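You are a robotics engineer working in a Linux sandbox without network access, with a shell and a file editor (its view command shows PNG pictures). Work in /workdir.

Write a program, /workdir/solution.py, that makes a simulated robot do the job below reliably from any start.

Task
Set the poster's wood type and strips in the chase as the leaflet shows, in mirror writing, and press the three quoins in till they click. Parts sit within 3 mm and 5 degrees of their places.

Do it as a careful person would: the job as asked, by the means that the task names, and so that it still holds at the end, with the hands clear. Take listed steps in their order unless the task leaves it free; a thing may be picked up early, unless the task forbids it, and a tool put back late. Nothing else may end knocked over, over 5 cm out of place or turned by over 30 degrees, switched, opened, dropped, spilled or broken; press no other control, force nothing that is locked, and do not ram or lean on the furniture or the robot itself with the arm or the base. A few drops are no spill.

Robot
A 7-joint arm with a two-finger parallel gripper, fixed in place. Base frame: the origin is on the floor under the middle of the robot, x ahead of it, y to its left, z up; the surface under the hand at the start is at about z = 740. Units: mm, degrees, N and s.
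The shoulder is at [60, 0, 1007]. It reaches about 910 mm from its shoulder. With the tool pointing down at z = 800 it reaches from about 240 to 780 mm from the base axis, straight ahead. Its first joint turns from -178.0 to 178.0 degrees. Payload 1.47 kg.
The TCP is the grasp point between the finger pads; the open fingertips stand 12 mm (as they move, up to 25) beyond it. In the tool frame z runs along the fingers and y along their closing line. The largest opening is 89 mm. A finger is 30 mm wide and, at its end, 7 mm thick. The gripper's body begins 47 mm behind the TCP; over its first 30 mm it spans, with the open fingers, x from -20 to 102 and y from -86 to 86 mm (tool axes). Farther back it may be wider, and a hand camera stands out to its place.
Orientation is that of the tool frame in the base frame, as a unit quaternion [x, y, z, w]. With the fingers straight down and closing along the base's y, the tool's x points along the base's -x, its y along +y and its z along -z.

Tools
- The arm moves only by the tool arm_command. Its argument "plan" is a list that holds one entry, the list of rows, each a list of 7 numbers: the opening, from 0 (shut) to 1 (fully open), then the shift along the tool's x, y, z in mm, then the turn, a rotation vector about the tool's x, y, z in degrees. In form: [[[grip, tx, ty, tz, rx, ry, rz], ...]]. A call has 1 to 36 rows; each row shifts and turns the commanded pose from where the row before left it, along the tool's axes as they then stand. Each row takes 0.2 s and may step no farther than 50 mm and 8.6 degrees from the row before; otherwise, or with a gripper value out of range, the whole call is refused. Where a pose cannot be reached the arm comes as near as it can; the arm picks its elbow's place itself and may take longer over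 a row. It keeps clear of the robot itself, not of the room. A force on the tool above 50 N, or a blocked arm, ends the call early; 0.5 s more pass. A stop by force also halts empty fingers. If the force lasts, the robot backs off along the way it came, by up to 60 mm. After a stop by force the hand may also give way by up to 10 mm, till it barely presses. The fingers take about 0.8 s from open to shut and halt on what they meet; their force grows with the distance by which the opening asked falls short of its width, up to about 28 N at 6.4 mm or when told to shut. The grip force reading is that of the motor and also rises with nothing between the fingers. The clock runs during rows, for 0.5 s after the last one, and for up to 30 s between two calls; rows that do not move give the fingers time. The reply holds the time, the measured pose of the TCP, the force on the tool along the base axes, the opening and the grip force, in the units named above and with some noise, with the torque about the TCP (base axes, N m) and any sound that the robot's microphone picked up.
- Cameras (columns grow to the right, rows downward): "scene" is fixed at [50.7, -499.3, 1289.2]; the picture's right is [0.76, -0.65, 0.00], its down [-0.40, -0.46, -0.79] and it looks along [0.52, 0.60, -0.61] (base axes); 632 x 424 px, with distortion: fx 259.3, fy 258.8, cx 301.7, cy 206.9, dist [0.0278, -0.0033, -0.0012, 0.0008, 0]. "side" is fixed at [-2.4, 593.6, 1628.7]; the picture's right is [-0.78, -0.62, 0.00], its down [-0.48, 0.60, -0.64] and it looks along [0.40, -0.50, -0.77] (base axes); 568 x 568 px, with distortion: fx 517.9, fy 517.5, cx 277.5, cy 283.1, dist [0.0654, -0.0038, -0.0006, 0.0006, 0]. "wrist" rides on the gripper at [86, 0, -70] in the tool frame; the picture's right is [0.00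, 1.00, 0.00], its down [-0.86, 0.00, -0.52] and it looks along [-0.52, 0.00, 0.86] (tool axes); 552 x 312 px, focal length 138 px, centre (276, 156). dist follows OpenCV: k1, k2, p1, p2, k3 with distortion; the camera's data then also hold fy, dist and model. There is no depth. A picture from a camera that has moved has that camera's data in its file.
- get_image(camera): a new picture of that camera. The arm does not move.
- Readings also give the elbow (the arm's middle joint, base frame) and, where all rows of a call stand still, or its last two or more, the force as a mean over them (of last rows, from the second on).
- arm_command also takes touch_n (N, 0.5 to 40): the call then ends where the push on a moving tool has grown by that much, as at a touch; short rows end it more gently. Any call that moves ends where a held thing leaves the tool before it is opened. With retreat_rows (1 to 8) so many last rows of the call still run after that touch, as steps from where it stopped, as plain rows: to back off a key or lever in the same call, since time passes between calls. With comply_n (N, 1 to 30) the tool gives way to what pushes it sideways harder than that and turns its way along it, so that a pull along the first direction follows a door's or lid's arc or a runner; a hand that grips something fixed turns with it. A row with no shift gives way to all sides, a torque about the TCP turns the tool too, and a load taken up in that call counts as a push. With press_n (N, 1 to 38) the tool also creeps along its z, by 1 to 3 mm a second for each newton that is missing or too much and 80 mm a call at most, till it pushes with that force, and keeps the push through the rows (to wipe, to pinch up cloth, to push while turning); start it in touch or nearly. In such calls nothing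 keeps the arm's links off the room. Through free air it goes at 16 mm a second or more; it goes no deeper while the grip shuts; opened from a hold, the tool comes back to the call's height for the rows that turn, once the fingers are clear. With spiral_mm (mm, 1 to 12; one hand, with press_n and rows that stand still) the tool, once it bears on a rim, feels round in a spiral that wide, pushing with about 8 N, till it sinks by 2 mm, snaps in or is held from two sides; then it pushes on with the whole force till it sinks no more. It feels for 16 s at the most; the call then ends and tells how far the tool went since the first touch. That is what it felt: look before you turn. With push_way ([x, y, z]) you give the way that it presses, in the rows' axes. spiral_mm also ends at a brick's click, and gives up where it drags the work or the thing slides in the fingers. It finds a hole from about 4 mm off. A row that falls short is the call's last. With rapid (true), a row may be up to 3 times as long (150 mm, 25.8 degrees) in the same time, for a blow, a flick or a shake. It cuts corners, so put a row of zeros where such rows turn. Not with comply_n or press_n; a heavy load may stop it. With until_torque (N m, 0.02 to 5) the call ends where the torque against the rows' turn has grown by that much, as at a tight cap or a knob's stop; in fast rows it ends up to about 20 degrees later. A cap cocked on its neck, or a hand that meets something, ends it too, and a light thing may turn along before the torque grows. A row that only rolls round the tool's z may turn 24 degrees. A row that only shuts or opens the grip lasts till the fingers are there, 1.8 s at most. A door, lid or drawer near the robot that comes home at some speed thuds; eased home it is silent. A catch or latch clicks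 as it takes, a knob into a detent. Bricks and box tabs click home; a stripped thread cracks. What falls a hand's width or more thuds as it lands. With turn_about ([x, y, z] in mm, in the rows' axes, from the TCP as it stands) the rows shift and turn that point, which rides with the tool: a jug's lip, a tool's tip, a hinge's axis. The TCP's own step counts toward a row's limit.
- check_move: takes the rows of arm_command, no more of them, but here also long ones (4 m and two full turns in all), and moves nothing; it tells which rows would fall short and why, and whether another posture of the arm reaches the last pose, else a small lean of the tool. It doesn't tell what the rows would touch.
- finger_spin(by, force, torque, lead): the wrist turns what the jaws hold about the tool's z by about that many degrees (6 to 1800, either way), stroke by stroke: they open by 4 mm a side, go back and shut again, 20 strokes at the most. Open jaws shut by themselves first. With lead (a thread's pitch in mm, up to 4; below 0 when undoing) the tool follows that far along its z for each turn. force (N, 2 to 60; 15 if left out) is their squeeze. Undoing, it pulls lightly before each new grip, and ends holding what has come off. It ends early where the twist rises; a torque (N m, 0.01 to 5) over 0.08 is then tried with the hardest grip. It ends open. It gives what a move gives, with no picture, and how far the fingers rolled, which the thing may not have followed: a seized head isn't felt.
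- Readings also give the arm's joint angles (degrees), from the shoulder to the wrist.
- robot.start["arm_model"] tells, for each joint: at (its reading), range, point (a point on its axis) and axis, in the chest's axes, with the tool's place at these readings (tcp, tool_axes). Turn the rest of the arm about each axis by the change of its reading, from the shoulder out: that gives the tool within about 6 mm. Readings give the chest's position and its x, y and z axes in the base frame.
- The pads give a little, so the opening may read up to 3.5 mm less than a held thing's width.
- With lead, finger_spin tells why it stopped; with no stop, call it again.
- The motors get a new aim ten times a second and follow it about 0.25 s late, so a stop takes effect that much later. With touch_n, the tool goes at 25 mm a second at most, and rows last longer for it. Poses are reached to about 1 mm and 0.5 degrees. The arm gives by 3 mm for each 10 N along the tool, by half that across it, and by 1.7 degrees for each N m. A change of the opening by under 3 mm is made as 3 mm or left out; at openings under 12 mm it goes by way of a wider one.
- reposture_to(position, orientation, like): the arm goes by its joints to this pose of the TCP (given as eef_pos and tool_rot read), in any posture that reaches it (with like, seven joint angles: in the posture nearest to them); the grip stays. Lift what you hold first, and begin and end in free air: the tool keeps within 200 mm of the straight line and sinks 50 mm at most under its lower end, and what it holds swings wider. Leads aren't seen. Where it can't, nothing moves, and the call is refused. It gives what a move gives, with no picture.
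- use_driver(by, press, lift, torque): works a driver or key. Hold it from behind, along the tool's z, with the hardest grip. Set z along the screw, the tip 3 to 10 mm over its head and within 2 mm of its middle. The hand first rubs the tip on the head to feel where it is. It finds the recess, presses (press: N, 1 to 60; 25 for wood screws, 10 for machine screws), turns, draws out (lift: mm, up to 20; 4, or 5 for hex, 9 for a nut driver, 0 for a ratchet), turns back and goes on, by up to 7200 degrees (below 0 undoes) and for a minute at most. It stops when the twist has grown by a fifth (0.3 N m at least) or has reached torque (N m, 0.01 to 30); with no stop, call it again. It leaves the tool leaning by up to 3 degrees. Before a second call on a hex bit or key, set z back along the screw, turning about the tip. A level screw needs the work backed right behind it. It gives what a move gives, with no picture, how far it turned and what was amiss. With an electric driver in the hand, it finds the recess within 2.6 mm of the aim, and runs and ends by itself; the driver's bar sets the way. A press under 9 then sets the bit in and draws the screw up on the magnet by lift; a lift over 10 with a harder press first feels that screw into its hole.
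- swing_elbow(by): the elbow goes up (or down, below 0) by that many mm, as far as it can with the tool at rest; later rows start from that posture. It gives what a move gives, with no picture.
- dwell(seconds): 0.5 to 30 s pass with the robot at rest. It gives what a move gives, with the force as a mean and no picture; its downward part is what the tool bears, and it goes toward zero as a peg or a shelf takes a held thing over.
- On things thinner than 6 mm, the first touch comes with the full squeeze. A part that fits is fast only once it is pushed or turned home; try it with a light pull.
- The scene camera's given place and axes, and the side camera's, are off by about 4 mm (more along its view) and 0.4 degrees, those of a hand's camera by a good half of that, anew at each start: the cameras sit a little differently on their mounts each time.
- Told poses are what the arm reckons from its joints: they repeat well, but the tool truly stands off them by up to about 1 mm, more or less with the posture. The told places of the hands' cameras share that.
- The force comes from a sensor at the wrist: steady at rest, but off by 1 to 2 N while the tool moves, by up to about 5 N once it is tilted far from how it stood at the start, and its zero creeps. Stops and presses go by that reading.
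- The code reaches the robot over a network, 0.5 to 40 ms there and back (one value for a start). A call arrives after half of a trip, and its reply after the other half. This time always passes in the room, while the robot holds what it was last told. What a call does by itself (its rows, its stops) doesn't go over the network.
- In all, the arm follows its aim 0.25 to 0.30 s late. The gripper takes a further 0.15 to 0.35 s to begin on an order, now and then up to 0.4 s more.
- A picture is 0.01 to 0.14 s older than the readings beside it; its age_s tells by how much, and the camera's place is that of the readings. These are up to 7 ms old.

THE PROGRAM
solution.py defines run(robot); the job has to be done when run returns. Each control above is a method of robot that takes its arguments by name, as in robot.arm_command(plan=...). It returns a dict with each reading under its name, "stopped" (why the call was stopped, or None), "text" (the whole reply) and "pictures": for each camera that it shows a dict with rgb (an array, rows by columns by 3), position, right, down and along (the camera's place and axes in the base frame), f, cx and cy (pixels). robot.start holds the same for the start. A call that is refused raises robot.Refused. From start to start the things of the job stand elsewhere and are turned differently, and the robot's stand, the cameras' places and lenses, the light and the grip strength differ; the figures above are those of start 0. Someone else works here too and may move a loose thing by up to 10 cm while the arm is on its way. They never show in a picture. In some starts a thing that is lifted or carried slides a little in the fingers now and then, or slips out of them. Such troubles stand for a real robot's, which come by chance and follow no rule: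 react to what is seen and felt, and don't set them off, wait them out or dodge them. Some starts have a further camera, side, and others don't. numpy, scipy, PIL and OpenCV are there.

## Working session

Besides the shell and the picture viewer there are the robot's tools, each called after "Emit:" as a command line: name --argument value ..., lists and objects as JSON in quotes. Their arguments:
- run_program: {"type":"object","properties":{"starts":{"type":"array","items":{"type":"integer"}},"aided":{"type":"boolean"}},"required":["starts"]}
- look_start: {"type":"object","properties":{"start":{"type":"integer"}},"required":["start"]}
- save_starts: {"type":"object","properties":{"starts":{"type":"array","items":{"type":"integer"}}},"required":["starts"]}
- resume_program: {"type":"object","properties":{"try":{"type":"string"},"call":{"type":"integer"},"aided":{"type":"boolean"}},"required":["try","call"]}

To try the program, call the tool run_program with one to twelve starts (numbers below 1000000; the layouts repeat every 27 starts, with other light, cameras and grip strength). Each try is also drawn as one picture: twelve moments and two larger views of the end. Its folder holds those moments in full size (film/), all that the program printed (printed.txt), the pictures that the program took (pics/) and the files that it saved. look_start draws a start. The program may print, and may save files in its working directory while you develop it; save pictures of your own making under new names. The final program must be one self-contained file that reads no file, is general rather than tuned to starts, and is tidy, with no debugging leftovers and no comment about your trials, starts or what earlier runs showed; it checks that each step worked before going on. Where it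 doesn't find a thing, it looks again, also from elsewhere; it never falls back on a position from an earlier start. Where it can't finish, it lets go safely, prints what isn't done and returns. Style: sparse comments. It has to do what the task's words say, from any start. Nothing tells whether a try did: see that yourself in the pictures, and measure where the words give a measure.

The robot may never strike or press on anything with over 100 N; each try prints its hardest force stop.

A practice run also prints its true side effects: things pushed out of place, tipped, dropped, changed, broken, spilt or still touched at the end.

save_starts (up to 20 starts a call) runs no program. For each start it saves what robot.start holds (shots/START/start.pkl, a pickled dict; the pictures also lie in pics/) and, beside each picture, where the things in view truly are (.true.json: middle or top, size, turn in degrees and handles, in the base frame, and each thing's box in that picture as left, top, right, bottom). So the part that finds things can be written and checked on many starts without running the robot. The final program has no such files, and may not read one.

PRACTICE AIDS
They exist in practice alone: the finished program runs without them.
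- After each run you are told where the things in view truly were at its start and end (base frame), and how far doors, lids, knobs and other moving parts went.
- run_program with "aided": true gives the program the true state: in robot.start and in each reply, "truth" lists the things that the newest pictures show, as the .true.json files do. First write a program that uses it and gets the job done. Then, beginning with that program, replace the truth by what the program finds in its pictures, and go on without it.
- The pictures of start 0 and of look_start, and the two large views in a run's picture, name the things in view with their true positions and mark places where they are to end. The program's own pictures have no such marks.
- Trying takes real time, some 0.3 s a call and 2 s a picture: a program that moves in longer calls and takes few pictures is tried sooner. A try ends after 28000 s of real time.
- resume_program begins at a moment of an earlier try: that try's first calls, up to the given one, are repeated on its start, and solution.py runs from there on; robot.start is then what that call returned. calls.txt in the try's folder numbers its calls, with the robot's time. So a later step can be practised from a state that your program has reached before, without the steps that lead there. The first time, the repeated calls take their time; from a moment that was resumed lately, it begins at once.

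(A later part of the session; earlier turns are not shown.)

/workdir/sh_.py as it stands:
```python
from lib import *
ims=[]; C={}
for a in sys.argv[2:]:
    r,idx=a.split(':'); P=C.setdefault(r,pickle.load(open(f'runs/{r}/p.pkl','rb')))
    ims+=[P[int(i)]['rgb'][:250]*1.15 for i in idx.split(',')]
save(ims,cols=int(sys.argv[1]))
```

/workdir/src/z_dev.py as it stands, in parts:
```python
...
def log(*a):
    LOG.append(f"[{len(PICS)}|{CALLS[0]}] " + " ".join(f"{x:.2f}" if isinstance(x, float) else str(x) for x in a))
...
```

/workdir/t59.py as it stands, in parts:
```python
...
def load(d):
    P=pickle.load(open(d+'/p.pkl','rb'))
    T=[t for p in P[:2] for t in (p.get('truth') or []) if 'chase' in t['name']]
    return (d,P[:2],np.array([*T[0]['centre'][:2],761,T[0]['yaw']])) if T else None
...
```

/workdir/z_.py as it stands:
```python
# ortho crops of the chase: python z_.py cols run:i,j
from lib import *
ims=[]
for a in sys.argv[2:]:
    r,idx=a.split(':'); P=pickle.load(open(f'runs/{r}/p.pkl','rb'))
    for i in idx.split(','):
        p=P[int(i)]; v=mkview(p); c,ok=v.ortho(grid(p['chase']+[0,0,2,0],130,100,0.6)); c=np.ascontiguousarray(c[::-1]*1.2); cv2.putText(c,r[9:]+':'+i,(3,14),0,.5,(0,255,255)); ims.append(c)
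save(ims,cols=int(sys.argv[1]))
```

```bash
cd /workdir && cat src/c_parts.py src/d_chase.py src/e_plan.py src/z_dev.py
```

```text
CELL = 1.5
STROKE = 6.2
INK, RED, GREEN, DARK = (0, -1, 0.6), (0.5, -1, 0.5), (-0.5, 1, -0.5), (-0.33, -0.33, -0.33)
YELLOW, PALE, BROWN, QUOIN, WARM = (0.2, 0.8, -1), (0, 1, 0), (1.3, -2, 0.1), (-0.8, 1, -0.2), (1, 0, -1)


def oval(x, y, long, short, angle=0, begin=0, end=360):
    rim = unit(np.linspace(begin, end, 25)).T * [long, short]
    return rim @ np.array([unit(angle), unit(angle + 90)]) + [x, y]


def bar(x0, y0, x1, y1):
    ends, side = np.array([[x0, y0], [x1, y1]]), unit(bearing([x1 - x0, y1 - y0]) + 90) * STROKE / 2
    return np.vstack([ends + side, ends[::-1] - side])


def bow(x, y, radius, begin, end):
    radii = np.broadcast_to(radius, 2)
    return np.vstack([oval(x, y, *(radii + STROKE / 2), 0, begin, end), oval(x, y, *(radii - STROKE / 2), 0, end, begin)])


def doubled(*pieces):
    return [*pieces, *(-piece for piece in pieces)]


# The faces as they lie in the chase: mirrored, with +y towards the head.
FACES = {
    "O": doubled(bow(0, 5.5, 11.4, 0, 180), bar(11.4, -5.6, 11.4, 5.6)),
    "P": [bar(9.4, -20, 9.4, 20), bar(-0.4, 16.9, 9, 16.9), bar(-0.4, -1.3, 9, -1.3), bow(-0.3, 7.8, 9.1, 90, 270)],
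    "E": [bar(7.9, -20, 7.9, 20), bar(-11, 16.9, 8, 16.9), bar(-8, 0, 8, 0), bar(-11, -16.9, 8, -16.9)],
    "N": doubled(bar(10.9, -20, 10.9, 20), np.array([[6.9, 20], [14, 20], [3.55, 0], [-3.55, 0]])),
    "S": doubled(bow(0, 8.5, (9.4, 8.4), -77, 150), bar(-0.1, 0, 2.4, 0.4)),
    "T": [bar(-12, 16.9, 12, 16.9), bar(0, -20, 0, 17)],
    "U": [bar(-10.4, -6.6, -10.4, 20), bar(10.4, -6.6, 10.4, 20), bow(0, -6.5, 10.4, 180, 360)],
    "D": [bar(10.4, -20, 10.4, 20), bar(0, 16.9, 10, 16.9), bar(0, -16.9, 10, -16.9), bar(-10.4, -6.5, -10.4, 6.5),
          bow(0.1, 6.4, 10.5, 90, 180), bow(0.1, -6.4, 10.5, 180, 270)],
    "I": [bar(0, -20, 0, 20)],
    "hare": [oval(-2.8, -9.1, 13, 9.4), oval(-17.1, -11, 3, 3), oval(11, 1, 6, 4.8, -20), oval(6.4, -5, 3.4, 13),
             oval(2.2, 11.2, 8, 2.3, 115), oval(8.2, 11.6, 7.3, 2.1, 88), oval(6.2, -17.3, 8, 1.8)],
}


def paint(polygons, half_x, half_y, cell):
    """Share of each cell of a grid that the polygons cover."""
    nx, ny = round(half_x / cell), round(half_y / cell)
    canvas = np.zeros((4 * (2 * ny + 1), 4 * (2 * nx + 1)), np.uint8)
    for polygon in polygons:
        corners = (polygon / cell + [nx, ny]) * 4 + 1.5
        cv2.fillPoly(canvas, [np.int32(np.round(corners * 16))], 255, shift=4)
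    return cv2.resize(canvas, (2 * nx + 1, 2 * ny + 1), interpolation=cv2.INTER_AREA) / np.float32(255)


def contours(polygons):
    found, _ = cv2.findContours(np.uint8(paint(polygons, 25, 25, 0.1) > 0.5), cv2.RETR_LIST, cv2.CHAIN_APPROX_NONE)
    return [cv2.approxPolyDP(c, 1.5, True)[::-1, 0] * 0.1 - 25 for c in found if len(c) > 60]


class Kind:
    """A sort of part. Its frame lies in the middle of its foot; it is gripped across y."""

    def __init__(self, name, size, top, weights, tint, leeway, face=None, period=180):
        self.name, self.size, self.top, self.weights, self.period = name, np.array(size, float), top, weights, period
        self.tint, self.leeway = tint, leeway
        self.is_type = name in FACES
        self.face = FACES[name] if self.is_type else [rectangle(*(face or size[:2]))]
        if self.is_type:
            self.outlines = [Outline(c, top, weights, 1.5, 1.5, 0.7) for c in contours(self.face)]
        else:
            self.outlines = [Outline(self.face[0], top, weights, 1.0 if face else None, 2.0, 1.5)]
        half = self.size[:2] / 2 + (-0.5 if self.is_type else 5)
        self.template = gaussian_filter(paint(self.face, *half, CELL), 0.6)
        spots = grid([0, 0, top, 0], *half, CELL)
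        self.inside, self.outside = (spots[where][::max(where.sum() // 30, 1)] for where in
                                     (self.template > 0.93 * self.template.max(), self.template < 0.1))
        self.turn_step = min(9, 360 / size[0])

    def doubt(self, view, places, lenient):
        """For each place: how far the colours there (green and blue over red) are from the part's."""
        def colour(spots):
            flat = (spots[:, 0] + 1j * spots[:, 1]) * np.exp(1j * np.radians(places[:, 3:]))
            rgb, seen = view.ortho(np.dstack([flat.real, flat.imag, flat.real * 0 + self.top]) + places[:, None, :3])
            return np.median(rgb, 1) + 1, seen.mean(1)

        (inner, _), (outer, seen) = colour(self.inside), colour(self.outside)
        doubt = 1.0 * ((seen < 0.9) | ((inner - outer) @ self.weights < (18 if self.is_type else 6)))
        amiss = 0
        if self.is_type and self.name != "hare":
            # Black ink, with wood on either side.
            sides = np.array([colour(self.outside[side * self.outside[:, 0] > 0])[0] for side in (-1, 1)])
            doubt += 2 * np.maximum(inner[:, 0] / outer[:, 0] - 0.55, 0)
            doubt += np.maximum(0.5 - (sides @ WARM).min(0) / np.maximum((sides @ WARM).max(0), 1), 0)
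            amiss = np.maximum(inner @ WARM / np.maximum(outer @ WARM, 1) - 0.45, 0)
            inner = outer
        amiss += 2 * np.maximum(np.abs(inner[:, 1:] / inner[:, :1] - self.tint) - self.leeway, 0).sum(1)
        washed_out = lenient & (inner[:, 0] > 205) & (inner[:, 2] < 0.88 * inner[:, 0])
        return doubt + np.where(washed_out, np.minimum(amiss, 0.06), amiss)


def letter(name, width, period=360):
    return Kind(name, (width, 42, 21), 23, INK, (0.76, 0.4), (0.08, 0.12), period=period)


KINDS = {kind.name: kind for kind in [
    letter("N", 31, 180), letter("E", 25), letter("P", 28), letter("O", 32, 180), letter("I", 14, 180),
    letter("D", 30), letter("U", 30), letter("T", 27), letter("S", 28, 180),
    Kind("hare", (46, 42, 21), 23, INK, (0.28, 0.22), (0.12, 0.14), period=360),
    Kind("long strip", (162, 17, 16), 16, YELLOW, (0.7, 0.17), (0.06, 0.06)),
    Kind("dark strip", (137, 17, 16), 16, BROWN, (0.56, 0.26), (0.06, 0.09)),
    Kind("reglet", (162, 8, 16), 16, PALE, (0.87, 0.48), (0.08, 0.12)),
    Kind("rule", (162, 10, 21), 23, RED, (0.37, 0.14), (0.16, 0.15), face=(162, 4.5)),
    Kind("short quoin", (44, 19.5, 21), 21, QUOIN, (2.1, 1.5), (0.8, 0.6)),
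    Kind("long quoin", (58, 19.5, 21), 21, QUOIN, (2.1, 1.5), (0.8, 0.6)),
]}


class Part:
    def __init__(self, kind, place, score=0.0):
        self.kind, self.place, self.score = kind, np.array(place, float), score
        self.bumps = 0

    def gap_to(self, points):
        """Level distance from the part's body to points; negative inside."""
        beyond = np.abs(to_local(self.place, points)[..., :2]) - self.kind.size[:2] / 2
        return np.linalg.norm(np.maximum(beyond, 0), axis=-1) + np.minimum(beyond.max(-1), 0)

    def body(self, cell=3.0):
        return grid(self.place, *np.maximum(self.kind.size[:2] / 2 - 2, 0), cell).reshape(-1, 3)

    def corners(self, z=0.0, margin=0.0):
        return to_world(self.place, np.c_[rectangle(*(self.kind.size[:2] + 2 * margin)), np.full(4, z)])

    def ring(self):
        return to_world(self.place, Outline(rectangle(*(self.kind.size[:2] + 16)), 0, None).points)

    def overlaps(self, other):
        if np.linalg.norm(self.place[:2] - other.place[:2]) > 170 or abs(self.place[2] - other.place[2]) > 13:
            return False
        return max(np.mean(self.gap_to(other.body()) < 0), np.mean(other.gap_to(self.body()) < 0)) > 0.35


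def distinct(parts, wanted=None):
    """The best of each group of sightings that claim the same spot, and no more of a kind than are wanted."""
    kept = []
    for part in sorted(parts, key=lambda p: (0.25 if p.kind.name == "I" else 0) - p.score):
        room = wanted is None or sum(other.kind is part.kind for other in kept) < wanted.count(part.kind)
        if room and not any(part.overlaps(other) for other in kept):
            kept.append(part)
    return kept


def scan(view, kind, centre, radius, floor, lenient):
    """Sightings of a kind of part within a radius of a point. A lenient scan allows for glare and hard shadows."""
    count = int((radius + kind.size[0] / 2 + 25) / CELL)
    hits = []
    for yaw in np.arange(0, kind.period, kind.turn_step):
        image = view.warp(kind.weights, np.array([*centre, floor + kind.top, yaw]), count, CELL)
        score = cv2.matchTemplate(image, kind.template, cv2.TM_CCOEFF_NORMED)
        rows, columns = np.nonzero((score > 0.5) & (score == cv2.dilate(score, np.ones((9, 9)))))
        local = (np.c_[columns, rows] - np.array(score.shape[::-1]) // 2) * CELL
        points = to_world([*centre, floor, yaw], np.c_[local, rows * 0])
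        hits.append(np.c_[points, rows * 0 + yaw, score[rows, columns]][np.linalg.norm(local, axis=1) < radius])
    hits = np.vstack(hits)
    hits = hits[np.argsort(-hits[:, 4])[:4000]]
    if len(hits):
        hits[:, 4] -= kind.doubt(view, hits[:, :4], lenient)
    hits = hits[hits[:, 4] > (0.7 if kind.is_type else 0.55) - 0.07 * lenient]
    slant = np.linalg.norm(hits[:, :2] - view.position[:2], axis=1) / (view.position[2] - floor)
    hits[:, 4] -= 0.08 * slant ** 2
    return distinct([Part(kind, hit[:4], hit[4]) for hit in hits[np.argsort(-hits[:, 4])[:40]]])


# The chase's own frame: x to the right, y towards the head, z from the top of its walls.
CHASE_SIZE, CHASE_HEIGHT, CHASE_DEPTH = (245.0, 185.0), 21.0, 16.0
LEFT, HEAD = -108.8, 78.9
MARKS = [rectangle(4.2, 58.5, 115.9, 10.2), rectangle(44.2, 4.2, -55.9, -86.2), rectangle(44.2, 4.2, 36.4, -86.2)]
CHASE_EDGES = [Outline(mark, 0, GREEN) for mark in MARKS] + [Outline(rectangle(*CHASE_SIZE), 0, DARK, None, 5, 8)]


def walls(chase):
    return [Part(SimpleNamespace(size=np.array([length, 14.0]), top=CHASE_HEIGHT),
                 compose(chase, [side * x, side * y, -CHASE_HEIGHT, yaw]))
            for length, x, y, yaw in ((245, 0, 85.7, 0), (185, 115.6, 0, 90)) for side in (-1, 1)]


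def turned(polygons, angle):
    return [polygon @ np.array([unit(angle), unit(angle + 90)]) for polygon in polygons]


def spot_chase(view, table):
    """Best match of a dark frame with its green marks: score and place."""
    cell = 3.0
    points = grid([*view.position[:2], table + CHASE_HEIGHT, 0], 480, 480, cell)
    colours, valid = view.ortho(points)
    light = np.log(colours + 12)
    dark = light @ np.float32(DARK)
    green = cv2.morphologyEx(light @ np.float32(GREEN), cv2.MORPH_TOPHAT, np.ones((5, 5)))
    green = np.minimum(green, 0.4) * (valid & (colours[..., 1] > colours[..., 0]))
    best = (0.0, None)
    for yaw in range(0, 360, 4):
        inner, outer, around, *marks = (paint(turned([shape], yaw), 168, 168, cell) for shape in (
            *(rectangle(245 + more, 185 + more) for more in (-27, 0, 24)), *MARKS))
        frame, margin = outer - inner, around - outer
        contrast = cv2.filter2D(dark, -1, frame / frame.sum() - margin / margin.sum())
        marked = np.prod([cv2.filter2D(green, -1, mark / mark.sum()) + 0.02 for mark in marks], 0)
        score = np.sqrt(np.maximum(contrast, 0)) * np.cbrt(marked)
        at = np.unravel_index(score.argmax(), score.shape)
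        if score[at] > best[0]:
            best = (score[at], np.array([*points[at], yaw]))
    return best


LEAFLET_WIDTH, LEAFLET_HEIGHT, LEAFLET_LEAN = 416.0, 262.0, 0.58


def spot_leaflet(view, chase):
    """The middle of the leaflet's lower edge, with x pointing behind it: score and place."""
    cell, best = 3.0, (0.0, None)
    edge = np.r_[[-1.0] * 16, [1.0] * round(LEAFLET_WIDTH / cell), [-1.0] * 16][:, None] * cell / LEAFLET_WIDTH
    for yaw in azimuth(chase) + np.arange(-45, 45, 1.0):
        points = grid([*(chase[:2] + 220 * unit(yaw)), chase[2] - CHASE_HEIGHT, yaw], 135, 420, cell)
        colours, valid = view.ortho(points)
        white = np.log(colours.min(2) + 12)
        rise = np.clip(white[:, 2:] - white[:, :-2], 0, 0.8) * valid[:, 2:] * valid[:, :-2]
        score = cv2.filter2D(rise, -1, edge, borderType=cv2.BORDER_CONSTANT)
        at = np.unravel_index(score.argmax(), score.shape)
        if score[at] > best[0]:
            best = (score[at], np.array([*points[:, 1:-1][at], yaw]))
    return best


def centre_leaflet(views, leaflet):
    """Shift the leaflet's place along its lower edge till the sides of its sheet and its foot match."""
    shifts, width = np.arange(-35, 36), round(LEAFLET_WIDTH)
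    out, along = np.meshgrid(np.arange(5, 110, 3.0), np.arange(-36, width + 37) - width / 2)
    sheet, foot = np.dstack([out * LEAFLET_LEAN, along, out]), np.dstack([out, along, 0 * out])
    points, rise = to_world(leaflet, np.hstack([sheet, foot])), 0
    for view in views:
        colours, valid = view.ortho(points)
        white = np.log(colours.min(2) + 12)
        rise = rise + ((white[2:] - white[:-2]) * valid[2:] * valid[:-2]).sum(1)
    best = gaussian_filter(rise[:len(shifts)] - rise[width:], 2).argmax()
    return compose(leaflet, [0, shifts[best], 0, 0])


class Slot:
    """Where a part belongs, packed towards the head and the left.

    Its neighbours stand `beside` above the walls. The fingers have room to take it anew `aside` from here,
    where it rests `rest` above the floor.
    """

    def __init__(self, name, x, y, yaw=0.0, beside=7.0, aside=16.0, rest=0.0):
        self.kind, self.beside, self.aside, self.rest = KINDS[name], beside, aside, rest
        self.place = np.array([x, y, -CHASE_DEPTH, yaw])
        self.is_quoin = "quoin" in name
        self.along, self.across = (90, 180) if yaw else (180, 90)
        self.is_strip = not (self.kind.is_type or self.is_quoin)
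        self.is_narrow = self.kind.size[1] < 12
        self.clicked = False
        self.outlines = self.kind.outlines
        if self.is_strip:
            body = Outline(rectangle(*self.kind.size[:2]), self.kind.size[2], WARM, None, 3.0, 1.5)
            self.outlines = [body.facing(unit(-yaw), unit(-90 - yaw))]

    def offset(self, chase, place):
        turn = wrap(place[3] - chase[3] - self.place[3], self.kind.period)
        return np.r_[to_local(chase, place[:3])[:2] - self.place[:2], turn]


def forme():
    """The slots in the order of the leaflet."""
    left, on_lugs = LEFT + 17, dict(aside=17.7, rest=6)
    slots = [Slot("dark strip", LEFT + 8.5, HEAD - 68.5, 90, beside=0, aside=36)]
    y = HEAD
    for line, room in ((["long strip"], dict(beside=0)), (["hare", *"NEPO"], {}), (["reglet"], dict(aside=24)),
                       ("OIDUTS", {}), (["rule"], {}), (["long strip"], on_lugs)):
        x, depth = left, KINDS[line[0]].size[1]
        for name in line:
            length = KINDS[name].size[0]
            slots.append(Slot(name, x + length / 2, y - depth / 2, **room))
            x += length
        y -= depth
    return slots + [Slot("dark strip", left + 162 + 8.5, HEAD - 68.5, 90, **on_lugs), Slot("short quoin", -55.9, -68.9),
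                    Slot("short quoin", 36.4, -68.9), Slot("long quoin", 98.6, 10.2, 90)]


FRAME = np.array([[x, y, 1] for x in np.linspace(-1, 1, 5) for y in np.linspace(-1, 1, 7) if 1 in (abs(x), abs(y))])
WRIST_POINTS = np.array([[*(52 * unit(angle)), z] for z in range(-320, -100, 24) for angle in range(0, 360, 30)])
# A finger's section: distance from its pad, and from its tip.
FINGER = [(0, 0), (7, 0), (0, 9), (7, 9), (14.5, 9), (0, 22), (7, 22), (14.5, 22)]
LEANS = sorted(((pitch, roll) for pitch in range(-15, 51, 5) for roll in range(-12, 13, 4)),
               key=lambda lean: abs(lean[0]) + 3 * abs(lean[1]))
TILTS = sorted(product(range(-12, 49, 12), range(-48, 49, 12)), key=np.linalg.norm)
# Where to grip, as a share of the part's length, and how much wider than the part to open.
STANCES = [(0, 10), (0, 5), (0.2, 10), (-0.2, 10), (0.2, 5), (-0.2, 5)]
# How far down a part's sides the fingertips reach: deep to carry it, shallow to set it between its neighbours.
DEEP, MEDIUM, SHALLOW = 13.5, 9.0, 4.8
# A narrow strip is slid home by the last bit of its end, with the fingers' middle this far beyond the line of type.
END_HOLD, BEYOND_LINE = 12.0, 20.3
# Heights: of the fingertips over the chase's floor before a part is lowered, and of the TCP over the table on its way.
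OVER_FORME, TRAVEL = 45.0, 80.0


def hand_points(opening):
    """Points on the fingers, their knuckles, the gripper's body, the camera and the wrist, in the tool frame."""
    half, knuckle = opening / 2, 76 + opening / 9
    sections = [(0, 15, half + 8, finger_length(opening)), (0, 18, half + 18, 0), (0, 20, half + 32, -24),
                (0, 20, knuckle, -47), (0, 20, knuckle, -72), (0, 38, 58, -80), (-10, 52, 55, -103), (-10, 52, 55, -145),
                (86, 18, 18, -50), (86, 18, 18, -70), (80, 24, 18, -92), (60, 20, 12, -115)]
    return np.vstack([WRIST_POINTS] + [FRAME * size + [x, 0, 0] for x, *size in sections])


def in_reach(pose):
    if abs(pose[3] - azimuth(pose)) > 167:
        return False
    fingers = attitude(pose).apply([0, 0, 1])
    wrist = pose[:3] - WRIST * fingers - SHOULDER
    along = wrist @ fingers
    across = np.linalg.norm(wrist - along * fingers)
    return np.hypot(across - 76, along) < 641 and across > 200


def leaflet_gap(leaflet, points):
    x, y, z = np.moveaxis(to_local(leaflet, points), -1, 0)
    front = (z * LEAFLET_LEAN - x) / np.hypot(1, LEAFLET_LEAN)
    return np.max([front, np.abs(y) - LEAFLET_WIDTH / 2, z - LEAFLET_HEIGHT, x - 200], 0).min()


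def camera_pose(point, heading, pitch):
    """The pose that brings the wrist camera to a point."""
    return make_pose(point - attitude([0, 0, 0, heading, pitch, 0]).apply(CAMERA), heading, pitch)


class Grip:
    """How the fingers stand on a part: turn from its x, shift along the pads, lean, spare opening and depth."""

    def __init__(self, kind, turn, shift=0.0, lean=(0, 0), spare=10.0, depth=SHALLOW):
        self.kind, self.turn, self.shift, self.lean, self.spare = kind, turn, shift, lean, spare
        self.width = kind.size[0 if abs(wrap(turn, 180)) > 45 else 1]
        self.span = np.abs(unit(turn + 90)) @ kind.size[:2]
        self.opening = self.span + spare
        self.fingers = np.array([[x, side * (self.opening / 2 + y), finger_length(self.opening) - z]
                                 for x in np.linspace(-15, 15, 7) for y, z in FINGER for side in (-1, 1)])
        self.depth = 0.0
        deepest = self.lowest(self.pose(np.zeros(4))) - 1.5
        self.least_depth = min(SHALLOW if lean == (0, 0) and turn % 180 == 0 else 6.5, deepest)
        self.depth = np.clip(depth, self.least_depth, deepest)

    def pose(self, place):
        heading = place[3] + self.turn
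        pose = make_pose([*(place[:2] + self.shift * unit(heading)), place[2] + self.kind.size[2] - self.depth],
                         heading, *self.lean)
        pose[:3] -= attitude(pose).apply([0, 0, finger_length(self.width)])
        return pose

    def lowest(self, pose):
        return tool_points(pose, self.fingers)[:, 2].min()

    def has_room(self, place, others):
        points = tool_points(self.pose(place), self.fingers)
        return not any(np.any((other.gap_to(points) < 1.5) & (points[:, 2] < other.place[2] + other.kind.top + 1.5))
                       for other in others)

    def holds(self, opening):
        return self.width - 4 < opening < self.span + (2.5 if self.lean[1] == 0 else 7)


import pickle, traceback, time, re, collections
np.set_printoptions(precision=1, suppress=True, linewidth=200, sign=' ')
LOG, PICS, JOBS, CALLS, TRUTH = [], [], [], [0], [None]
def log(*a):
    LOG.append(f"[{len(PICS)}|{CALLS[0]}] " + " ".join(f"{x:.2f}" if isinstance(x, float) else str(x) for x in a))
def log_reading(arm):
    r = arm.reading
    if r.get("heard"): log("  heard" if r["heard"] == "snap" else "  NOISE", r["heard"])
    if r["stopped"] and "as much as was asked" not in r["stopped"]: log("  STOP", r["stopped"], r["gripper_width"])
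def log_survey(self):
    missing = [k.name for k in self.wanted()]
    for p in self.loose: missing.remove(p.kind.name)
    log("survey" if self.area is None and len(self.views) < 10 else "SURVEY", len(self.views), "missing", missing, *(f"{p.kind.name}:{p.score:.2f}" for p in self.loose if p.score < 0.8))
def log_hand(self):
    grip, pose, view = self.held.grip, self.arm.measured(), self.last_view
    top = tool_points(pose, [-grip.shift, 0, finger_length(grip.width) - grip.depth])
    expected = np.array([*top[:2], top[2] - grip.kind.size[2], pose[3] - grip.turn])
    place, _, share = fit([view], grip.kind.outlines, expected, (4, 3, 2))
    PICS[-1].update(held=grip.kind.name, expected=expected)
    log("  hand", to_local([*expected[:3], pose[3]], place[:3])[:2], round(place[3] - expected[3], 1), round(share, 2), self.arm.width)
_look, _init = Bench.look_from, Bench.__init__
def look_from(self, pose):
    v = self.last_view = _look(self, pose)
    PICS.append(dict(rgb=v.rgb.astype(np.uint8), position=v.told, f=v.focal, cx=v.middle[0] + .5, cy=v.middle[1] + .5, w=self.arm.width, truth=TRUTH[0],
                     pose=self.arm.measured(), joints=self.arm.reading["joint angles"], mount=self.mount.copy(), chase=self.chase, **dict(zip(("right", "down", "along"), v.told_axes.as_matrix().T))))
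    return v
Bench.look_from = look_from
def init(self, robot):
    _init(self, robot); JOBS.append(self)
Bench.__init__ = init
class Spy:
    def __init__(self, robot): self.r, self.start, self.Refused = robot, robot.start, robot.Refused
    def __getattr__(self, name):
        def call(**kw):
            out = getattr(self.r, name)(**kw); CALLS[0] += 1
            if name == "get_image": TRUTH[0] = out.get("truth")
            return out
        return call
def judge(job):
    T = TRUTH[0]
    if not T: return
    ch = [t for t in T if "chase" in t["name"]][0]; c = np.array([*ch["centre"][:2], 761, ch["yaw"]], float); c[3] += wrap(job.chase[3] - c[3]); rows = []
    for s in job.slots[:job.done]:
        key = {"hare": "hare cut", "long strip": "long furn", "dark strip": "dark furn"}.get(s.kind.name, f"letter {s.kind.name.lower()} ")
        c2 = [(np.r_[to_local(c, t["centre"])[:2] - s.place[:2], wrap(t["yaw"] - c[3] - s.place[3], s.kind.period), t["tilt"], t["foot_top_z"][0] - 745]) for t in T if key in t["name"]]
        if c2: rows.append(min(c2, key=lambda o: np.hypot(*o[:2]))); log("truth", s.kind.name, rows[-1])
    if rows: print(len(rows), "u v yaw tilt z min", np.min(rows, 0), "max", np.max(rows, 0))
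_run = run
def run(robot):
    try:
        _run(Spy(robot))
        judge(JOBS[0])
    except Exception as e:
        LOG.append(traceback.format_exc()); print("CRASH", repr(e)[:200])
    job = JOBS[0]
    print("done", job.done, "clicks", job.arm.clicks, "cpu", round(time.process_time()), dict(collections.Counter(w for l in LOG for w in re.findall(r"\b[A-Z]{4,}\b", l)[:1])))
    open("log.txt", "w").write("\n".join(LOG) + "\n"); pickle.dump(PICS, open("p.pkl", "wb"))
```

```bash
cd /workdir && cat sub.py
grep -n -E "[A-Z]{4,}" runs/037_start1020/log.txt | cut -c1-220 | head -80
```

```text
def sub(f,a,b):
    f='/workdir/src/'+f; s=open(f).read(); assert s.count(a)==1,(f,a,s.count(a)); open(f,'w').write(s.replace(a,b))
def between(f,a,z,b):
    f='/workdir/src/'+f; s=open(f).read(); assert s.count(a)==1,(f,a,s.count(a)); i=s.index(a); j=s.index(z,i+1) if z else len(s); open(f,'w').write(s[:i]+b+s[j:])
5:[12|32] SHORT [   0.4 -236.6    7.2  -51.4   -7.1   -0.2] time_s: 75.1
18:[12|32]   HALTED None [300.1 -90.1 898.6 -20.2  15.8   0. ] [ 300.4  146.2  891.4   31.3   23.     0. ]
19:[12|35]   POSTURE [-116.1, -42.4, 81.7, 121.8, 44.6, 71.9, -33.8] [-24.6, -1.2, 4.0, 124.8, 0.2, 56.5, -0.4] [ 0.6  0.5 -0.3  0.3 -0.1  0.1]
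23:[19|49]   LOST dark strip
24:[20|52]   SEARCH 1 [(array([ 379.2, -124.6,  743.6,   89.3]), np.float64(0.96)), (array([ 619. , -180.3,  743.6,   89.3]), np.float64(0.53))]
36:[26|88]   STOP stopped in row 5: the held thing left the tool; the commanded pose is now the measured one 0.00
37:[26|88]   SLIP 0.00 [429.7 -78.3 819.6 -65.7   0.    0. ]
38:[26|88]   LOST long strip
39:[27|91]   SEARCH 1 [(array([ 718.9, -209.8,  743.6,  106.7]), np.float64(0.96)), (array([ 431. , -105.7,  743.6,  102.2]), np.float64(0.95))]
107:[57|293]   NUDGE 180
117:[61|318]   POSTURE [-17.6, -2.6, 56.8, 125.1, 2.8, 56.2, -2.3] [16.0, -1.5, 23.6, 125.1, 0.9, 56.2, -0.7] [ 0.   0.2 -0.4 -0.1  0.1  0.1]
177:[88|504]   NUDGE 180
186:[92|533]   STOP stopped in row 8: the held thing left the tool; the commanded pose is now the measured one 0.00
187:[92|533]   SLIP 0.00 [ 538.2  144.4  794.4   67.7    0.     0. ]
188:[92|533]   LOST long strip
189:[93|536]   SEARCH 1 [(array([ 536.8,  144.9,  743.6,   68.9]), np.float64(0.83))]
193:[95|540]   LOST long strip
194:[98|547]   SEARCH 3 [(array([ 529.6,  138.8,  765.6,   68.9]), np.float64(0.79))]
198:[100|551]   LOST long strip
199:[103|558]   SEARCH 3 [(array([ 421. ,  174.3,  765.6,   68.9]), np.float64(0.76))]
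200:[116|584] SURVEY 13 missing [] long strip:0.76 dark strip:0.61
202:[118|588]   LOST long strip
203:[121|595]   SEARCH 3 []
204:[130|613] SURVEY 9 missing ['long strip'] dark strip:0.61
205:[143|639] SURVEY 13 missing ['long strip'] dark strip:0.61
206:[151|657]   POSTURE [40.8, -2.1, -54.2, 124.7, -2.1, 56.6, 1.5] [7.6, -1.4, -21.3, 124.8, -0.7, 56.7, 0.5] [-0.2  0.1  0.7  0.1 -0.1 -0.1]
207:[152|659] SURVEY 9 missing [] long strip:0.46
209:[154|663]   LOST long strip
210:[157|670]   SEARCH 3 [(array([ 427.2,  152.6,  765.6,   68.9]), np.float64(0.61))]
212:[159|674]   LOST long strip
213:[161|679]   SEARCH 2 [(array([ 537.8,  144.1,  743.6,   66.7]), np.float64(0.84))]
214:[170|697] SURVEY 9 missing []
218:[172|701]   LOST long strip
219:[175|708]   SEARCH 3 [(array([ 530.2,  138.2,  765.6,   66.7]), np.float64(0.79))]
224:[178|715]   NUDGE 90
227:[179|723]   NUDGE 90
230:[180|731]   NUDGE 90
233:[181|739]   NUDGE 90
236:[182|747]   NUDGE 90
254:[191|797]   UNSEEN
257:[193|803]   POSTURE [88.1, -6.1, -75.8, 124.8, -7.0, 56.9, 5.4] [20.6, -1.6, -9.7, 125.1, -0.3, 56.1, 0.3] [-0.1  0.6  0.3  0.   0.3 -0. ]
```

```bash
cd /workdir && sed -n '1,24p;180,260p' runs/037_start1020/log.txt | cut -c1-200; python sh_.py 2 037_start1020:91,92,93,94
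```

```text
[3|13] floor [ 744.6  744.6]
[8|23] moved [-0.3  0.1  0.  -0. ]
[8|23] chase [ 494.3  171.8  760.6   67.7] [-1.3  1.3  0.7 -0.2 -0.  -0.1] 0.90 offset [ 0.8  1.3 -0.8]
[8|23] leaflet [666.4 176.5 739.6  -0.4]
[12|32] SHORT [   0.4 -236.6    7.2  -51.4   -7.1   -0.2] time_s: 75.1
eef_pos: [300.8, -90.4, 898.6]
tool_rot: [0.975, -0.173, 0.136, 0.026]
wrist_force: [-0.3, -0.5, -0.2]
ft_torque: [0.06, -0.04, 0.04]
gripper_width: 88.4
grasp_force: 0.0
joint angles: [-66.5, -78.8, 47.2, 171.4, 56.8, 72.5, -42.1]
elbow: [-16.9, 272.1, 1099.0]
out of reach, approached as far as the arm can: row 1 (row 1: the arm would meet the robot's body; short by 7.0 mm and 2.0 degrees)
joints allow a turn about the tool's z of: [0.0, 0.0]
chest position: [-0.1, -0.2, 1006.9]
chest axes: [[1.0, 0.0, 0.0], [0.0, 1.0, 0.0], [0.0, 0.0, 1.0]]
[12|32]   HALTED None [300.1 -90.1 898.6 -20.2  15.8   0. ] [ 300.4  146.2  891.4   31.3   23.     0. ]
[12|35]   POSTURE [-116.1, -42.4, 81.7, 121.8, 44.6, 71.9, -33.8] [-24.6, -1.2, 4.0, 124.8, 0.2, 56.5, -0.4] [ 0.6  0.5 -0.3  0.3 -0.1  0.1]
[17|45] survey 9 missing []
[17|45] dark strip [ 553.7 -125.5  743.6   89.3]
[19|49]   seen dark strip [ 553.2 -125.6  743.6   88.8] 0.95 0.49 [-0.4 -0.1  0.  -0.5]
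[19|49]   LOST dark strip
[20|52]   SEARCH 1 [(array([ 379.2, -124.6,  743.6,   89.3]), np.float64(0.96)), (array([ 619. , -180.3,  743.6,   89.3]), np.float64(0.53))]
[89|512] long strip [ 431.4 -104.4  743.6  101.7]
[91|516]   seen long strip [ 431.1 -104.7  743.6  101.8] 0.94 1.00 [-0.3 -0.3  0.   0.1]
[91|519]   grip 180 0.00 (0, 0) 10 13.50 w 16.70 [-0.3 -0.2 -0.1  0.1 -0.  -0.2]
[92|522]   hand [ 4.3 -0.4] -0.00 0.87 16.70
[92|524]   stage 0.00 16.70
[92|531]   feel [-0.4 -0.9  0.1  0.9] 2
[92|533]   STOP stopped in row 8: the held thing left the tool; the commanded pose is now the measured one 0.00
[92|533]   SLIP 0.00 [ 538.2  144.4  794.4   67.7    0.     0. ]
[92|533]   LOST long strip
[93|536]   SEARCH 1 [(array([ 536.8,  144.9,  743.6,   68.9]), np.float64(0.83))]
[93|536] long strip [ 536.8  144.9  743.6   68.9]
[95|540]   z long strip 4.00 5 0.65
[95|540]   seen long strip [ 539.7  143.9  744.6   67.7] 0.77 0.58 [ 2.9 -1.   1.  -1.2]
[95|540]   LOST long strip
[98|547]   SEARCH 3 [(array([ 529.6,  138.8,  765.6,   68.9]), np.float64(0.79))]
[98|547] long strip [ 529.6  138.8  765.6   68.9]
[100|551]   z long strip 43.20 5 0.64
[100|551]   seen long strip [ 533.9  144.6  787.8   67.7] 0.74 0.64 [ 4.3  5.8 22.2 -1.2]
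[100|551]   LOST long strip
[103|558]   SEARCH 3 [(array([ 421. ,  174.3,  765.6,   68.9]), np.float64(0.76))]
[116|584] SURVEY 13 missing [] long strip:0.76 dark strip:0.61
[116|584] long strip [ 421.   174.3  765.6   68.9]
[118|588]   LOST long strip
[121|595]   SEARCH 3 []
[130|613] SURVEY 9 missing ['long strip'] dark strip:0.61
[143|639] SURVEY 13 missing ['long strip'] dark strip:0.61
[151|657]   POSTURE [40.8, -2.1, -54.2, 124.7, -2.1, 56.6, 1.5] [7.6, -1.4, -21.3, 124.8, -0.7, 56.7, 0.5] [-0.2  0.1  0.7  0.1 -0.1 -0.1]
[152|659] SURVEY 9 missing [] long strip:0.46
[152|659] long strip [ 599.4 -155.   743.6   91.1]
[154|663]   LOST long strip
[157|670]   SEARCH 3 [(array([ 427.2,  152.6,  765.6,   68.9]), np.float64(0.61))]
[157|670] long strip [ 427.2  152.6  765.6   68.9]
[159|674]   LOST long strip
[161|679]   SEARCH 2 [(array([ 537.8,  144.1,  743.6,   66.7]), np.float64(0.84))]
[170|697] SURVEY 9 missing []
[170|697] long strip [ 537.8  144.1  743.6   66.7]
[172|701]   z long strip 3.60 5 0.61
[172|701]   seen long strip [ 539.8  143.9  744.6   67.7] 0.75 0.53 [ 2.  -0.2  1.   1. ]
[172|701]   LOST long strip
[175|708]   SEARCH 3 [(array([ 530.2,  138.2,  765.6,   66.7]), np.float64(0.79))]
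[175|708] long strip [ 530.2  138.2  765.6   66.7]
[177|712]   z long strip 44.80 5 0.56
[177|712]   seen long strip [ 534.7  144.6  789.4   67.7] 0.72 0.56 [  4.5   6.3  23.8   1. ]
[178|714]   set long strip [ 2.2 -4.5  0.1] 1.00
[178|715]   NUDGE 90
[178|719]   feel [-7.  -0.7 -0.1  0.8] 2
[179|722]   set long strip [ 2.3 -4.3  0. ] 0.98
[179|723]   NUDGE 90
[179|727]   feel [-6.4 -0.6  0.1  1.1] 2
[180|730]   set long strip [ 2.3 -4.3  0.1] 0.98
[180|731]   NUDGE 90
[180|735]   feel [-6.9 -0.8  0.   0.9] 2
[181|738]   set long strip [ 2.3 -4.2  0. ] 0.98
[181|739]   NUDGE 90
[181|743]   feel [-6.7 -1.4 -0.3  1.1] 2
[182|746]   set long strip [ 2.4 -4.3  0. ] 1.00
[182|747]   NUDGE 90
[182|750]   feel [-6.7 -0.4 -0.6  0.5] 1
[183|754]   set long strip [ 2.3 -4.5  0. ] 1.00
[183|754] dark strip [547.9 -71.9 743.6  89.3]
[185|758]   seen dark strip [548.3 -70.4 743.6  89.1] 0.87 0.95 [ 0.4  1.5  0.  -0.3]
[185|761]   grip 180 0.00 (0, 0) 10 13.50 w 16.70 [ 0.3  0.6  0.4  0.1 -0.   0. ]
[186|764]   hand [ 10.1   2.2] -3.00 0.40 16.70
[186|766]   stage 0.00 16.70
[186|773]   feel [-0.7 -0.8  0.4  0.8] 2
[186|777]   feel [-0.3 -1.1 -0.2  1.5] 2
[187|781]   set dark strip [ 2.1 -0.  -0. ] 1.00
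[187|781] short quoin [329.1 -47.7 743.6  90. ]
[189|785]   seen short quoin [328.1 -47.5 743.6  89.8] 0.96 1.00 [-1.   0.2  0.  -0.2]
[189|785]   seen long quoin [328.1 -54.8 743.6  89.7] 0.81 0.80 [-1.  -7.2  0.  -0.3]
[189|788]   grip 180 0.00 (0, 0) 10 13.50 w 19.70 [ 0.2 -0.8 -0.4  0.2 -0.1  0.1]
[190|791]   hand [-0.3 -0. ] 2.00 0.42 19.70
[190|793]   quoin 0 20.94 [-0.3  0.3 -0.6]
[191|797]   set short quoin [ 0.   0.8 -0.4] 0.41
[191|797]   UNSEEN
[192|799]   set short quoin [-5.8  2.5  0.6] 1.00
[192|799] short quoin [ 532.1   89.7  744.6   68.4]
[193|803]   POSTURE [88.1, -6.1, -75.8, 124.8, -7.0, 56.9, 5.4] [20.6, -1.6, -9.7, 125.1, -0.3, 56.1, 0.3] [-0.1  0.6  0.3  0.   0.3 -0. ]
[194|805]   z short quoin 7.60 5 1.00
[194|805]   seen short quoin [ 535.8   93.7  752.3   67.7] 0.81 1.00 [ 3.6  4.   7.6 -0.7]
[194|805]   z long quoin 7.20 5 0.70
```

View /workdir/v/a.png

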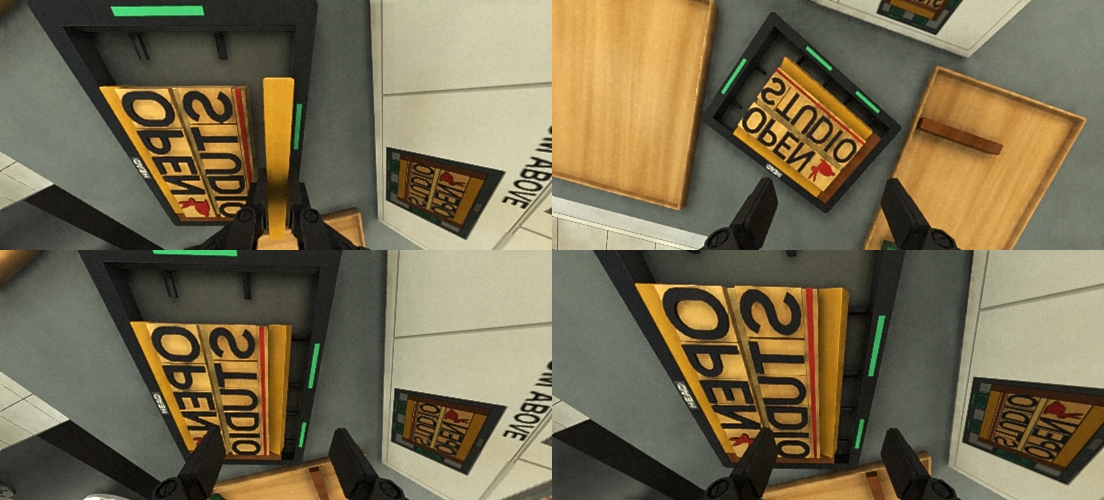

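```bash
cd /workdir && sed -n '260,330p' runs/037_start1020/log.txt | cut -c1-200; tail -30 runs/037_start1020/printed.txt | cut -c1-200; ls runs/037_start1020 runs/037_start1020/film; python z_.py 3 037_start1020:183,191,192,196,199,203
```

```text
[194|805]   z long quoin 7.20 5 0.70
[194|805]   seen long quoin [ 533.    87.5  751.8   68. ] 0.75 0.70 [ 0.9 -2.2  7.2 -0.4]
[194|808]   grip 0 0.00 (0, 0) 10 9.00 w 20.40 [-1.  -0.6 -0.7  0.1 -0.3  0.4]
[195|811]   hand [ 2.1 -0.2] -3.70 0.42 20.40
[195|813]   quoin 0 17.20 [-2.   0.9 -0.6]
[196|817]   set short quoin [-0.7  0.4  0.2] 1.00
[196|817] short quoin [ 329.4 -119.4  743.6   90. ]
[198|821]   seen short quoin [ 328.4 -119.5  743.6   89.9] 0.96 1.00 [-1.  -0.   0.  -0.1]
[198|821]   seen long quoin [ 328.4 -126.8  743.6   89.9] 0.80 0.78 [-1.  -7.4  0.  -0.1]
[198|824]   grip 180 0.00 (0, 0) 10 13.50 w 19.70 [-1.  -0.1 -0.4  0.1 -0.2 -0.2]
[199|827]   hand [ 0.  0.] 0.00 0.00 19.70
[199|829]   quoin 0 17.20 [ 0.   0.  -1.4]
[200|833]   set short quoin [-1.9  0.3 -0.2] 1.00
[200|833] long quoin [ 328.7 -197.2  743.6   93.1]
[202|837]   seen long quoin [ 328.3 -197.1  743.6   90.1] 0.94 1.00 [-0.4  0.   0.  -3. ]
[202|840]   grip 180 0.00 (0, 0) 10 13.50 w 19.70 [-0.1 -0.2 -0.2  0.4 -0.1 -0.1]
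[203|843]   hand [ 1.1  0.1] 4.50 0.42 19.70
[203|845]   quoin 0 17.20 [ 0.1 -0.1 -1.7]
[204|849]   set long quoin [ 0.1  0.9 -0. ] 1.00
[205|851]   set short quoin [ 1.1  0.3  0.1] 1.00
[205|862]   heard snap
[205|862]   press 1.38 True [-3.  -0.8 21.8] [ -4.8  -1.3 -12.1   0.    0.    0. ]
[206|865]   set short quoin [ 0.6  0.2 -0.2] 1.00
[206|876]   heard snap
[206|876]   press 1.50 True [-3.1 -1.4 18.9] [ -3.9  -1.1 -12.    0.    0.    0. ]
[207|879]   set long quoin [ 0.2  1.2  0.5] 1.00
[207|887]   heard snap
[207|887]   press 1.38 True [-3.8 -2.3 13.6] [-1.9 -1.8 -7.6  0.   0.   0. ]
[208|890]   set hare [ 0.4  0.2  1.6] 0.98
[208|890]   set N [-0.2 -0.1 -0.4] 1.00
[208|890]   set E [-0.  -0.1  0.1] 1.00
[208|890]   set P [ 0.4  0.  -0.3] 1.00
[208|890]   set O [ 0.6 -0.2 -1.8] 1.00
[208|890]   set O [ 0.1 -0.3 -0. ] 1.00
[208|890]   set I [ 0.1 -0.6  0.1] 1.00
[208|890]   set D [ 0.4 -0.4  0.1] 1.00
[208|890]   set U [ 0.6 -0.3 -0. ] 1.00
[208|890]   set T [ 0.5 -0.4 -0.9] 1.00
[208|890]   set S [ 1.4 -0.3  3.2] 0.95
[208|890] truth dark strip [ 0.1 -0.7  0.3  0.   0. ]
[208|890] truth long strip [ 0.3 -0.1  0.3  0.   0. ]
[208|890] truth hare [ 0.1  0.1  0.3  0.   0. ]
[208|890] truth N [-0.3 -0.5  0.3  0.   0. ]
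[208|890] truth E [-0.5  0.1  0.3  0.   0. ]
[208|890] truth P [-0.1  0.4  0.3  0.   0. ]
[208|890] truth O [ 0.4 -0.1  0.3  0.   0. ]
[208|890] truth O [-0.3 -0.5  0.3  0.   0. ]
[208|890] truth I [ 0.5 -0.5  0.3  0.   0. ]
[208|890] truth D [ 0.1 -0.3  0.3  0.   0. ]
[208|890] truth U [ 0.1  0.2  0.3  0.   0. ]
[208|890] truth T [-0.1 -0.1  0.3  0.   0. ]
[208|890] truth S [ 1.5 -0.   0.3  0.   0. ]
[208|890] truth long strip [ 0.8 -0.9  0.3  0.   0. ]
[208|890] truth dark strip [ 0.9 -1.5  0.3  0.   0. ]
The forme is set and the three quoins have clicked.
15 u v yaw tilt z min [-0.5 -1.5  0.3  0.   0. ] max [ 1.5  0.4  0.3  0.   0. ]
done 20 clicks 3 cpu 119 {'SHORT': 1, 'HALTED': 1, 'POSTURE': 4, 'LOST': 9, 'SEARCH': 9, 'STOP': 2, 'SLIP': 2, 'NUDGE': 7, 'SURVEY': 5, 'UNSEEN': 1}
runs/037_start1020:
calls.txt
film
film.png
log.txt
p.pkl
pics
printed.txt
solution.py

runs/037_start1020/film:
00_0s.png
01_39s.png
02_102s.png
03_152s.png
04_214s.png
05_302s.png
06_476s.png
07_660s.png
08_823s.png
09_962s.png
10_1189s.png
11_1340s.png
```

View /workdir/v/a.png

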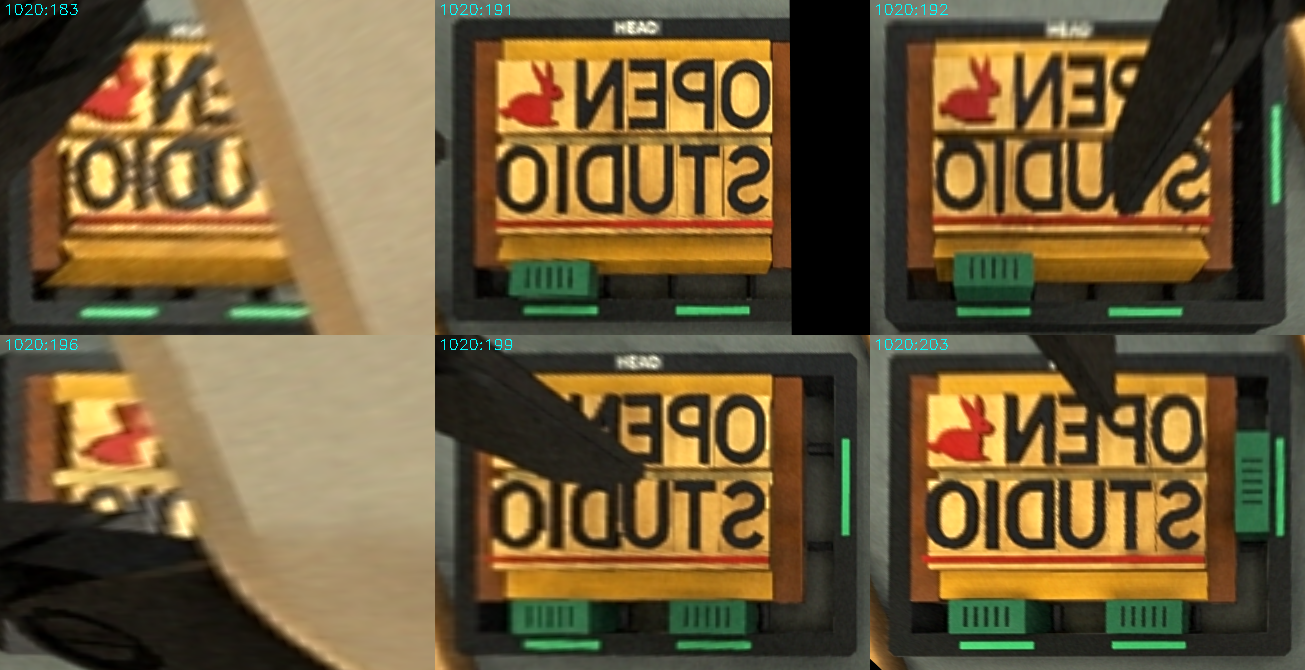

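```bash
cd /workdir && python sh_.py 2 037_start1020:182,183,195,196; python - <<'E'
import pickle,numpy as np
np.set_printoptions(precision=1,suppress=True)
P=pickle.load(open('runs/037_start1020/p.pkl','rb'))
for i in (181,182,183,184,195,196): print(i,P[i]['pose'],P[i]['joints'])
E
```

```text
181 [535.1 143.  841.1  67.8  -0.2  -0. ] [39.0, 15.8, -23.0, 120.7, 8.6, 45.1, -57.2]
182 [534.6 143.2 841.1  67.8  -0.    0. ] [37.7, 15.6, -21.7, 120.8, 8.1, 44.9, -56.9]
183 [548.3 -71.3 830.5 -90.6  -0.    0. ] [40.5, 23.9, -51.2, 120.8, 25.7, 46.7, 64.2]
184 [548.  -50.  808.6 -90.6  -0.    0. ] [40.9, 25.8, -48.5, 122.1, 28.1, 43.8, 65.0]
195 [536.1  94.1 840.5  67.8  -0.1   0.2] [9.7, 13.0, 1.5, 123.1, -0.5, 44.1, -56.2]
196 [ 329.2 -119.5  834.6  -90.2    0.2    0. ] [-14.3, -21.6, -10.5, 162.2, -6.3, 39.1, 71.0]
```

View /workdir/v/a.png

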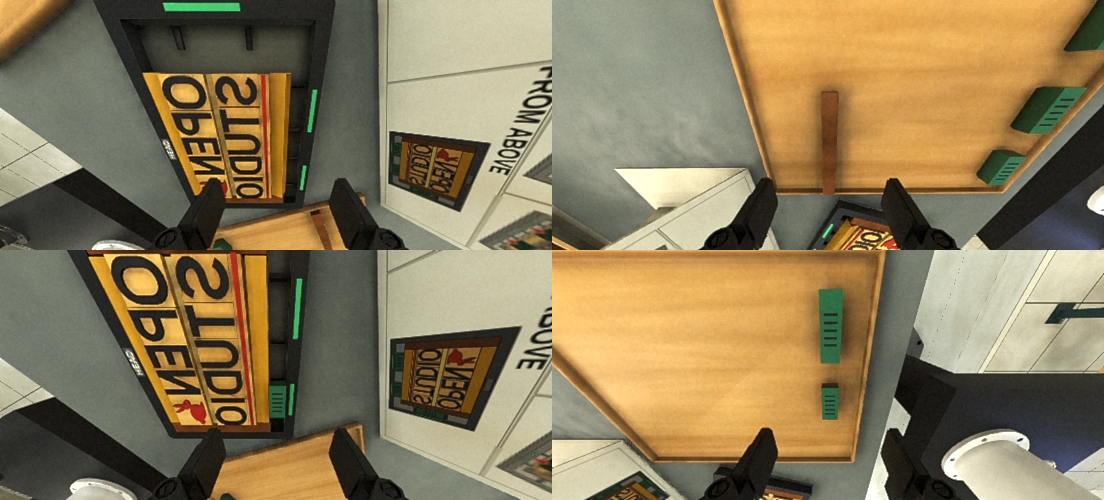

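```bash
cd /workdir && python - <<'E'
import glob,re,os
tot=0
for d in sorted(glob.glob('runs/0[2-9]*_start*')):
    f=d+'/log.txt'
    if not os.path.exists(f): continue
    L=open(f).read().split('\n'); tot+=1
    done=[l for l in open(d+'/printed.txt').read().split('\n') if l.startswith('done')]
    for i,l in enumerate(L):
        if 'SLIP' in l:
            print(d[5:], l.split('SLIP')[1][:60], '|', L[i+1].split(']')[1][:25], '|', L[i-2].split(']',1)[1][:30], '|', done[0][:18] if done else '')
print(tot)
E
```

```text
021_start60  33.10 [807.2 392.2 811.9  28.1  35.  -12. ] |    LOST O |    grip 0 0.00 (35, -12) 5 6.2 | done 20 clicks 3 c
022_start45  0.00 [ 648.7 -242.   807.7  -90.8    0.     0. ] |    LOST long strip |    grip 180 0.00 (0, 0) 10 13. | done 20 clicks 3 c
024_start88  30.40 [ 535.3   24.2  819.5 -144.1    0.     0. ] |    LOST E |    grip 0 0.00 (0, 0) 10 13.50 | done 5 clicks 0 cp
028_start92  30.40 [501.1 174.9 819.4  48.5 -15.    8.9] |    LOST I |    grip 0 2.80 (-15, 12) 10 6. | done 9 clicks 0 cp
028_start93  30.80 [525.4  98.9 795.8  -0.3   0.    0. ] |    LOST I |    hand [-0.6 -3.2] 0.20 1.00  | done 20 clicks 3 c
028_start96  0.00 [ 506.6  175.6  790.    23.4    0.     0. ] |    LOST long strip |    hand [ 0.3  0.3] -0.10 1.00 | done 17 clicks 0 c
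031_start138  0.00 [347.6 -62.1 809.   61.3   0.    0. ] |    LOST short quoin |    grip 0 0.00 (0, 0) 10 13.50 | done 20 clicks 3 c
031_start92  0.00 [438.4 174.  790.2  -0.1   0.    0. ] |    LOST dark strip |    stage 0.00 16.80 | done 14 clicks 0 c
036_start1020  0.00 [448.   80.8 790.4 -22.3   0.    0. ] |    LOST dark strip |    feel [-0.4 -0.9  0.3  1.2]  | done 0 clicks 0 cp
037_start1020  0.00 [429.7 -78.3 819.6 -65.7   0.    0. ] |    LOST long strip |    grip 180 0.00 (0, 0) 10 13. | done 20 clicks 3 c
037_start1020  0.00 [ 538.2  144.4  794.4   67.7    0.     0. ] |    LOST long strip |    feel [-0.4 -0.9  0.1  0.9]  | done 20 clicks 3 c
037_start2010  31.00 [525.3  98.8 797.5  -0.5   0.    0. ] |    LOST I |    hand [ 0.3 -3.5] -0.30 1.00 | done 20 clicks 3 c
037_start2010  0.00 [ 432.5 -250.4  807.8  -87.2    0.     0. ] |    LOST long strip |    grip 180 0.00 (0, 0) 10 13. | done 20 clicks 3 c
65
```

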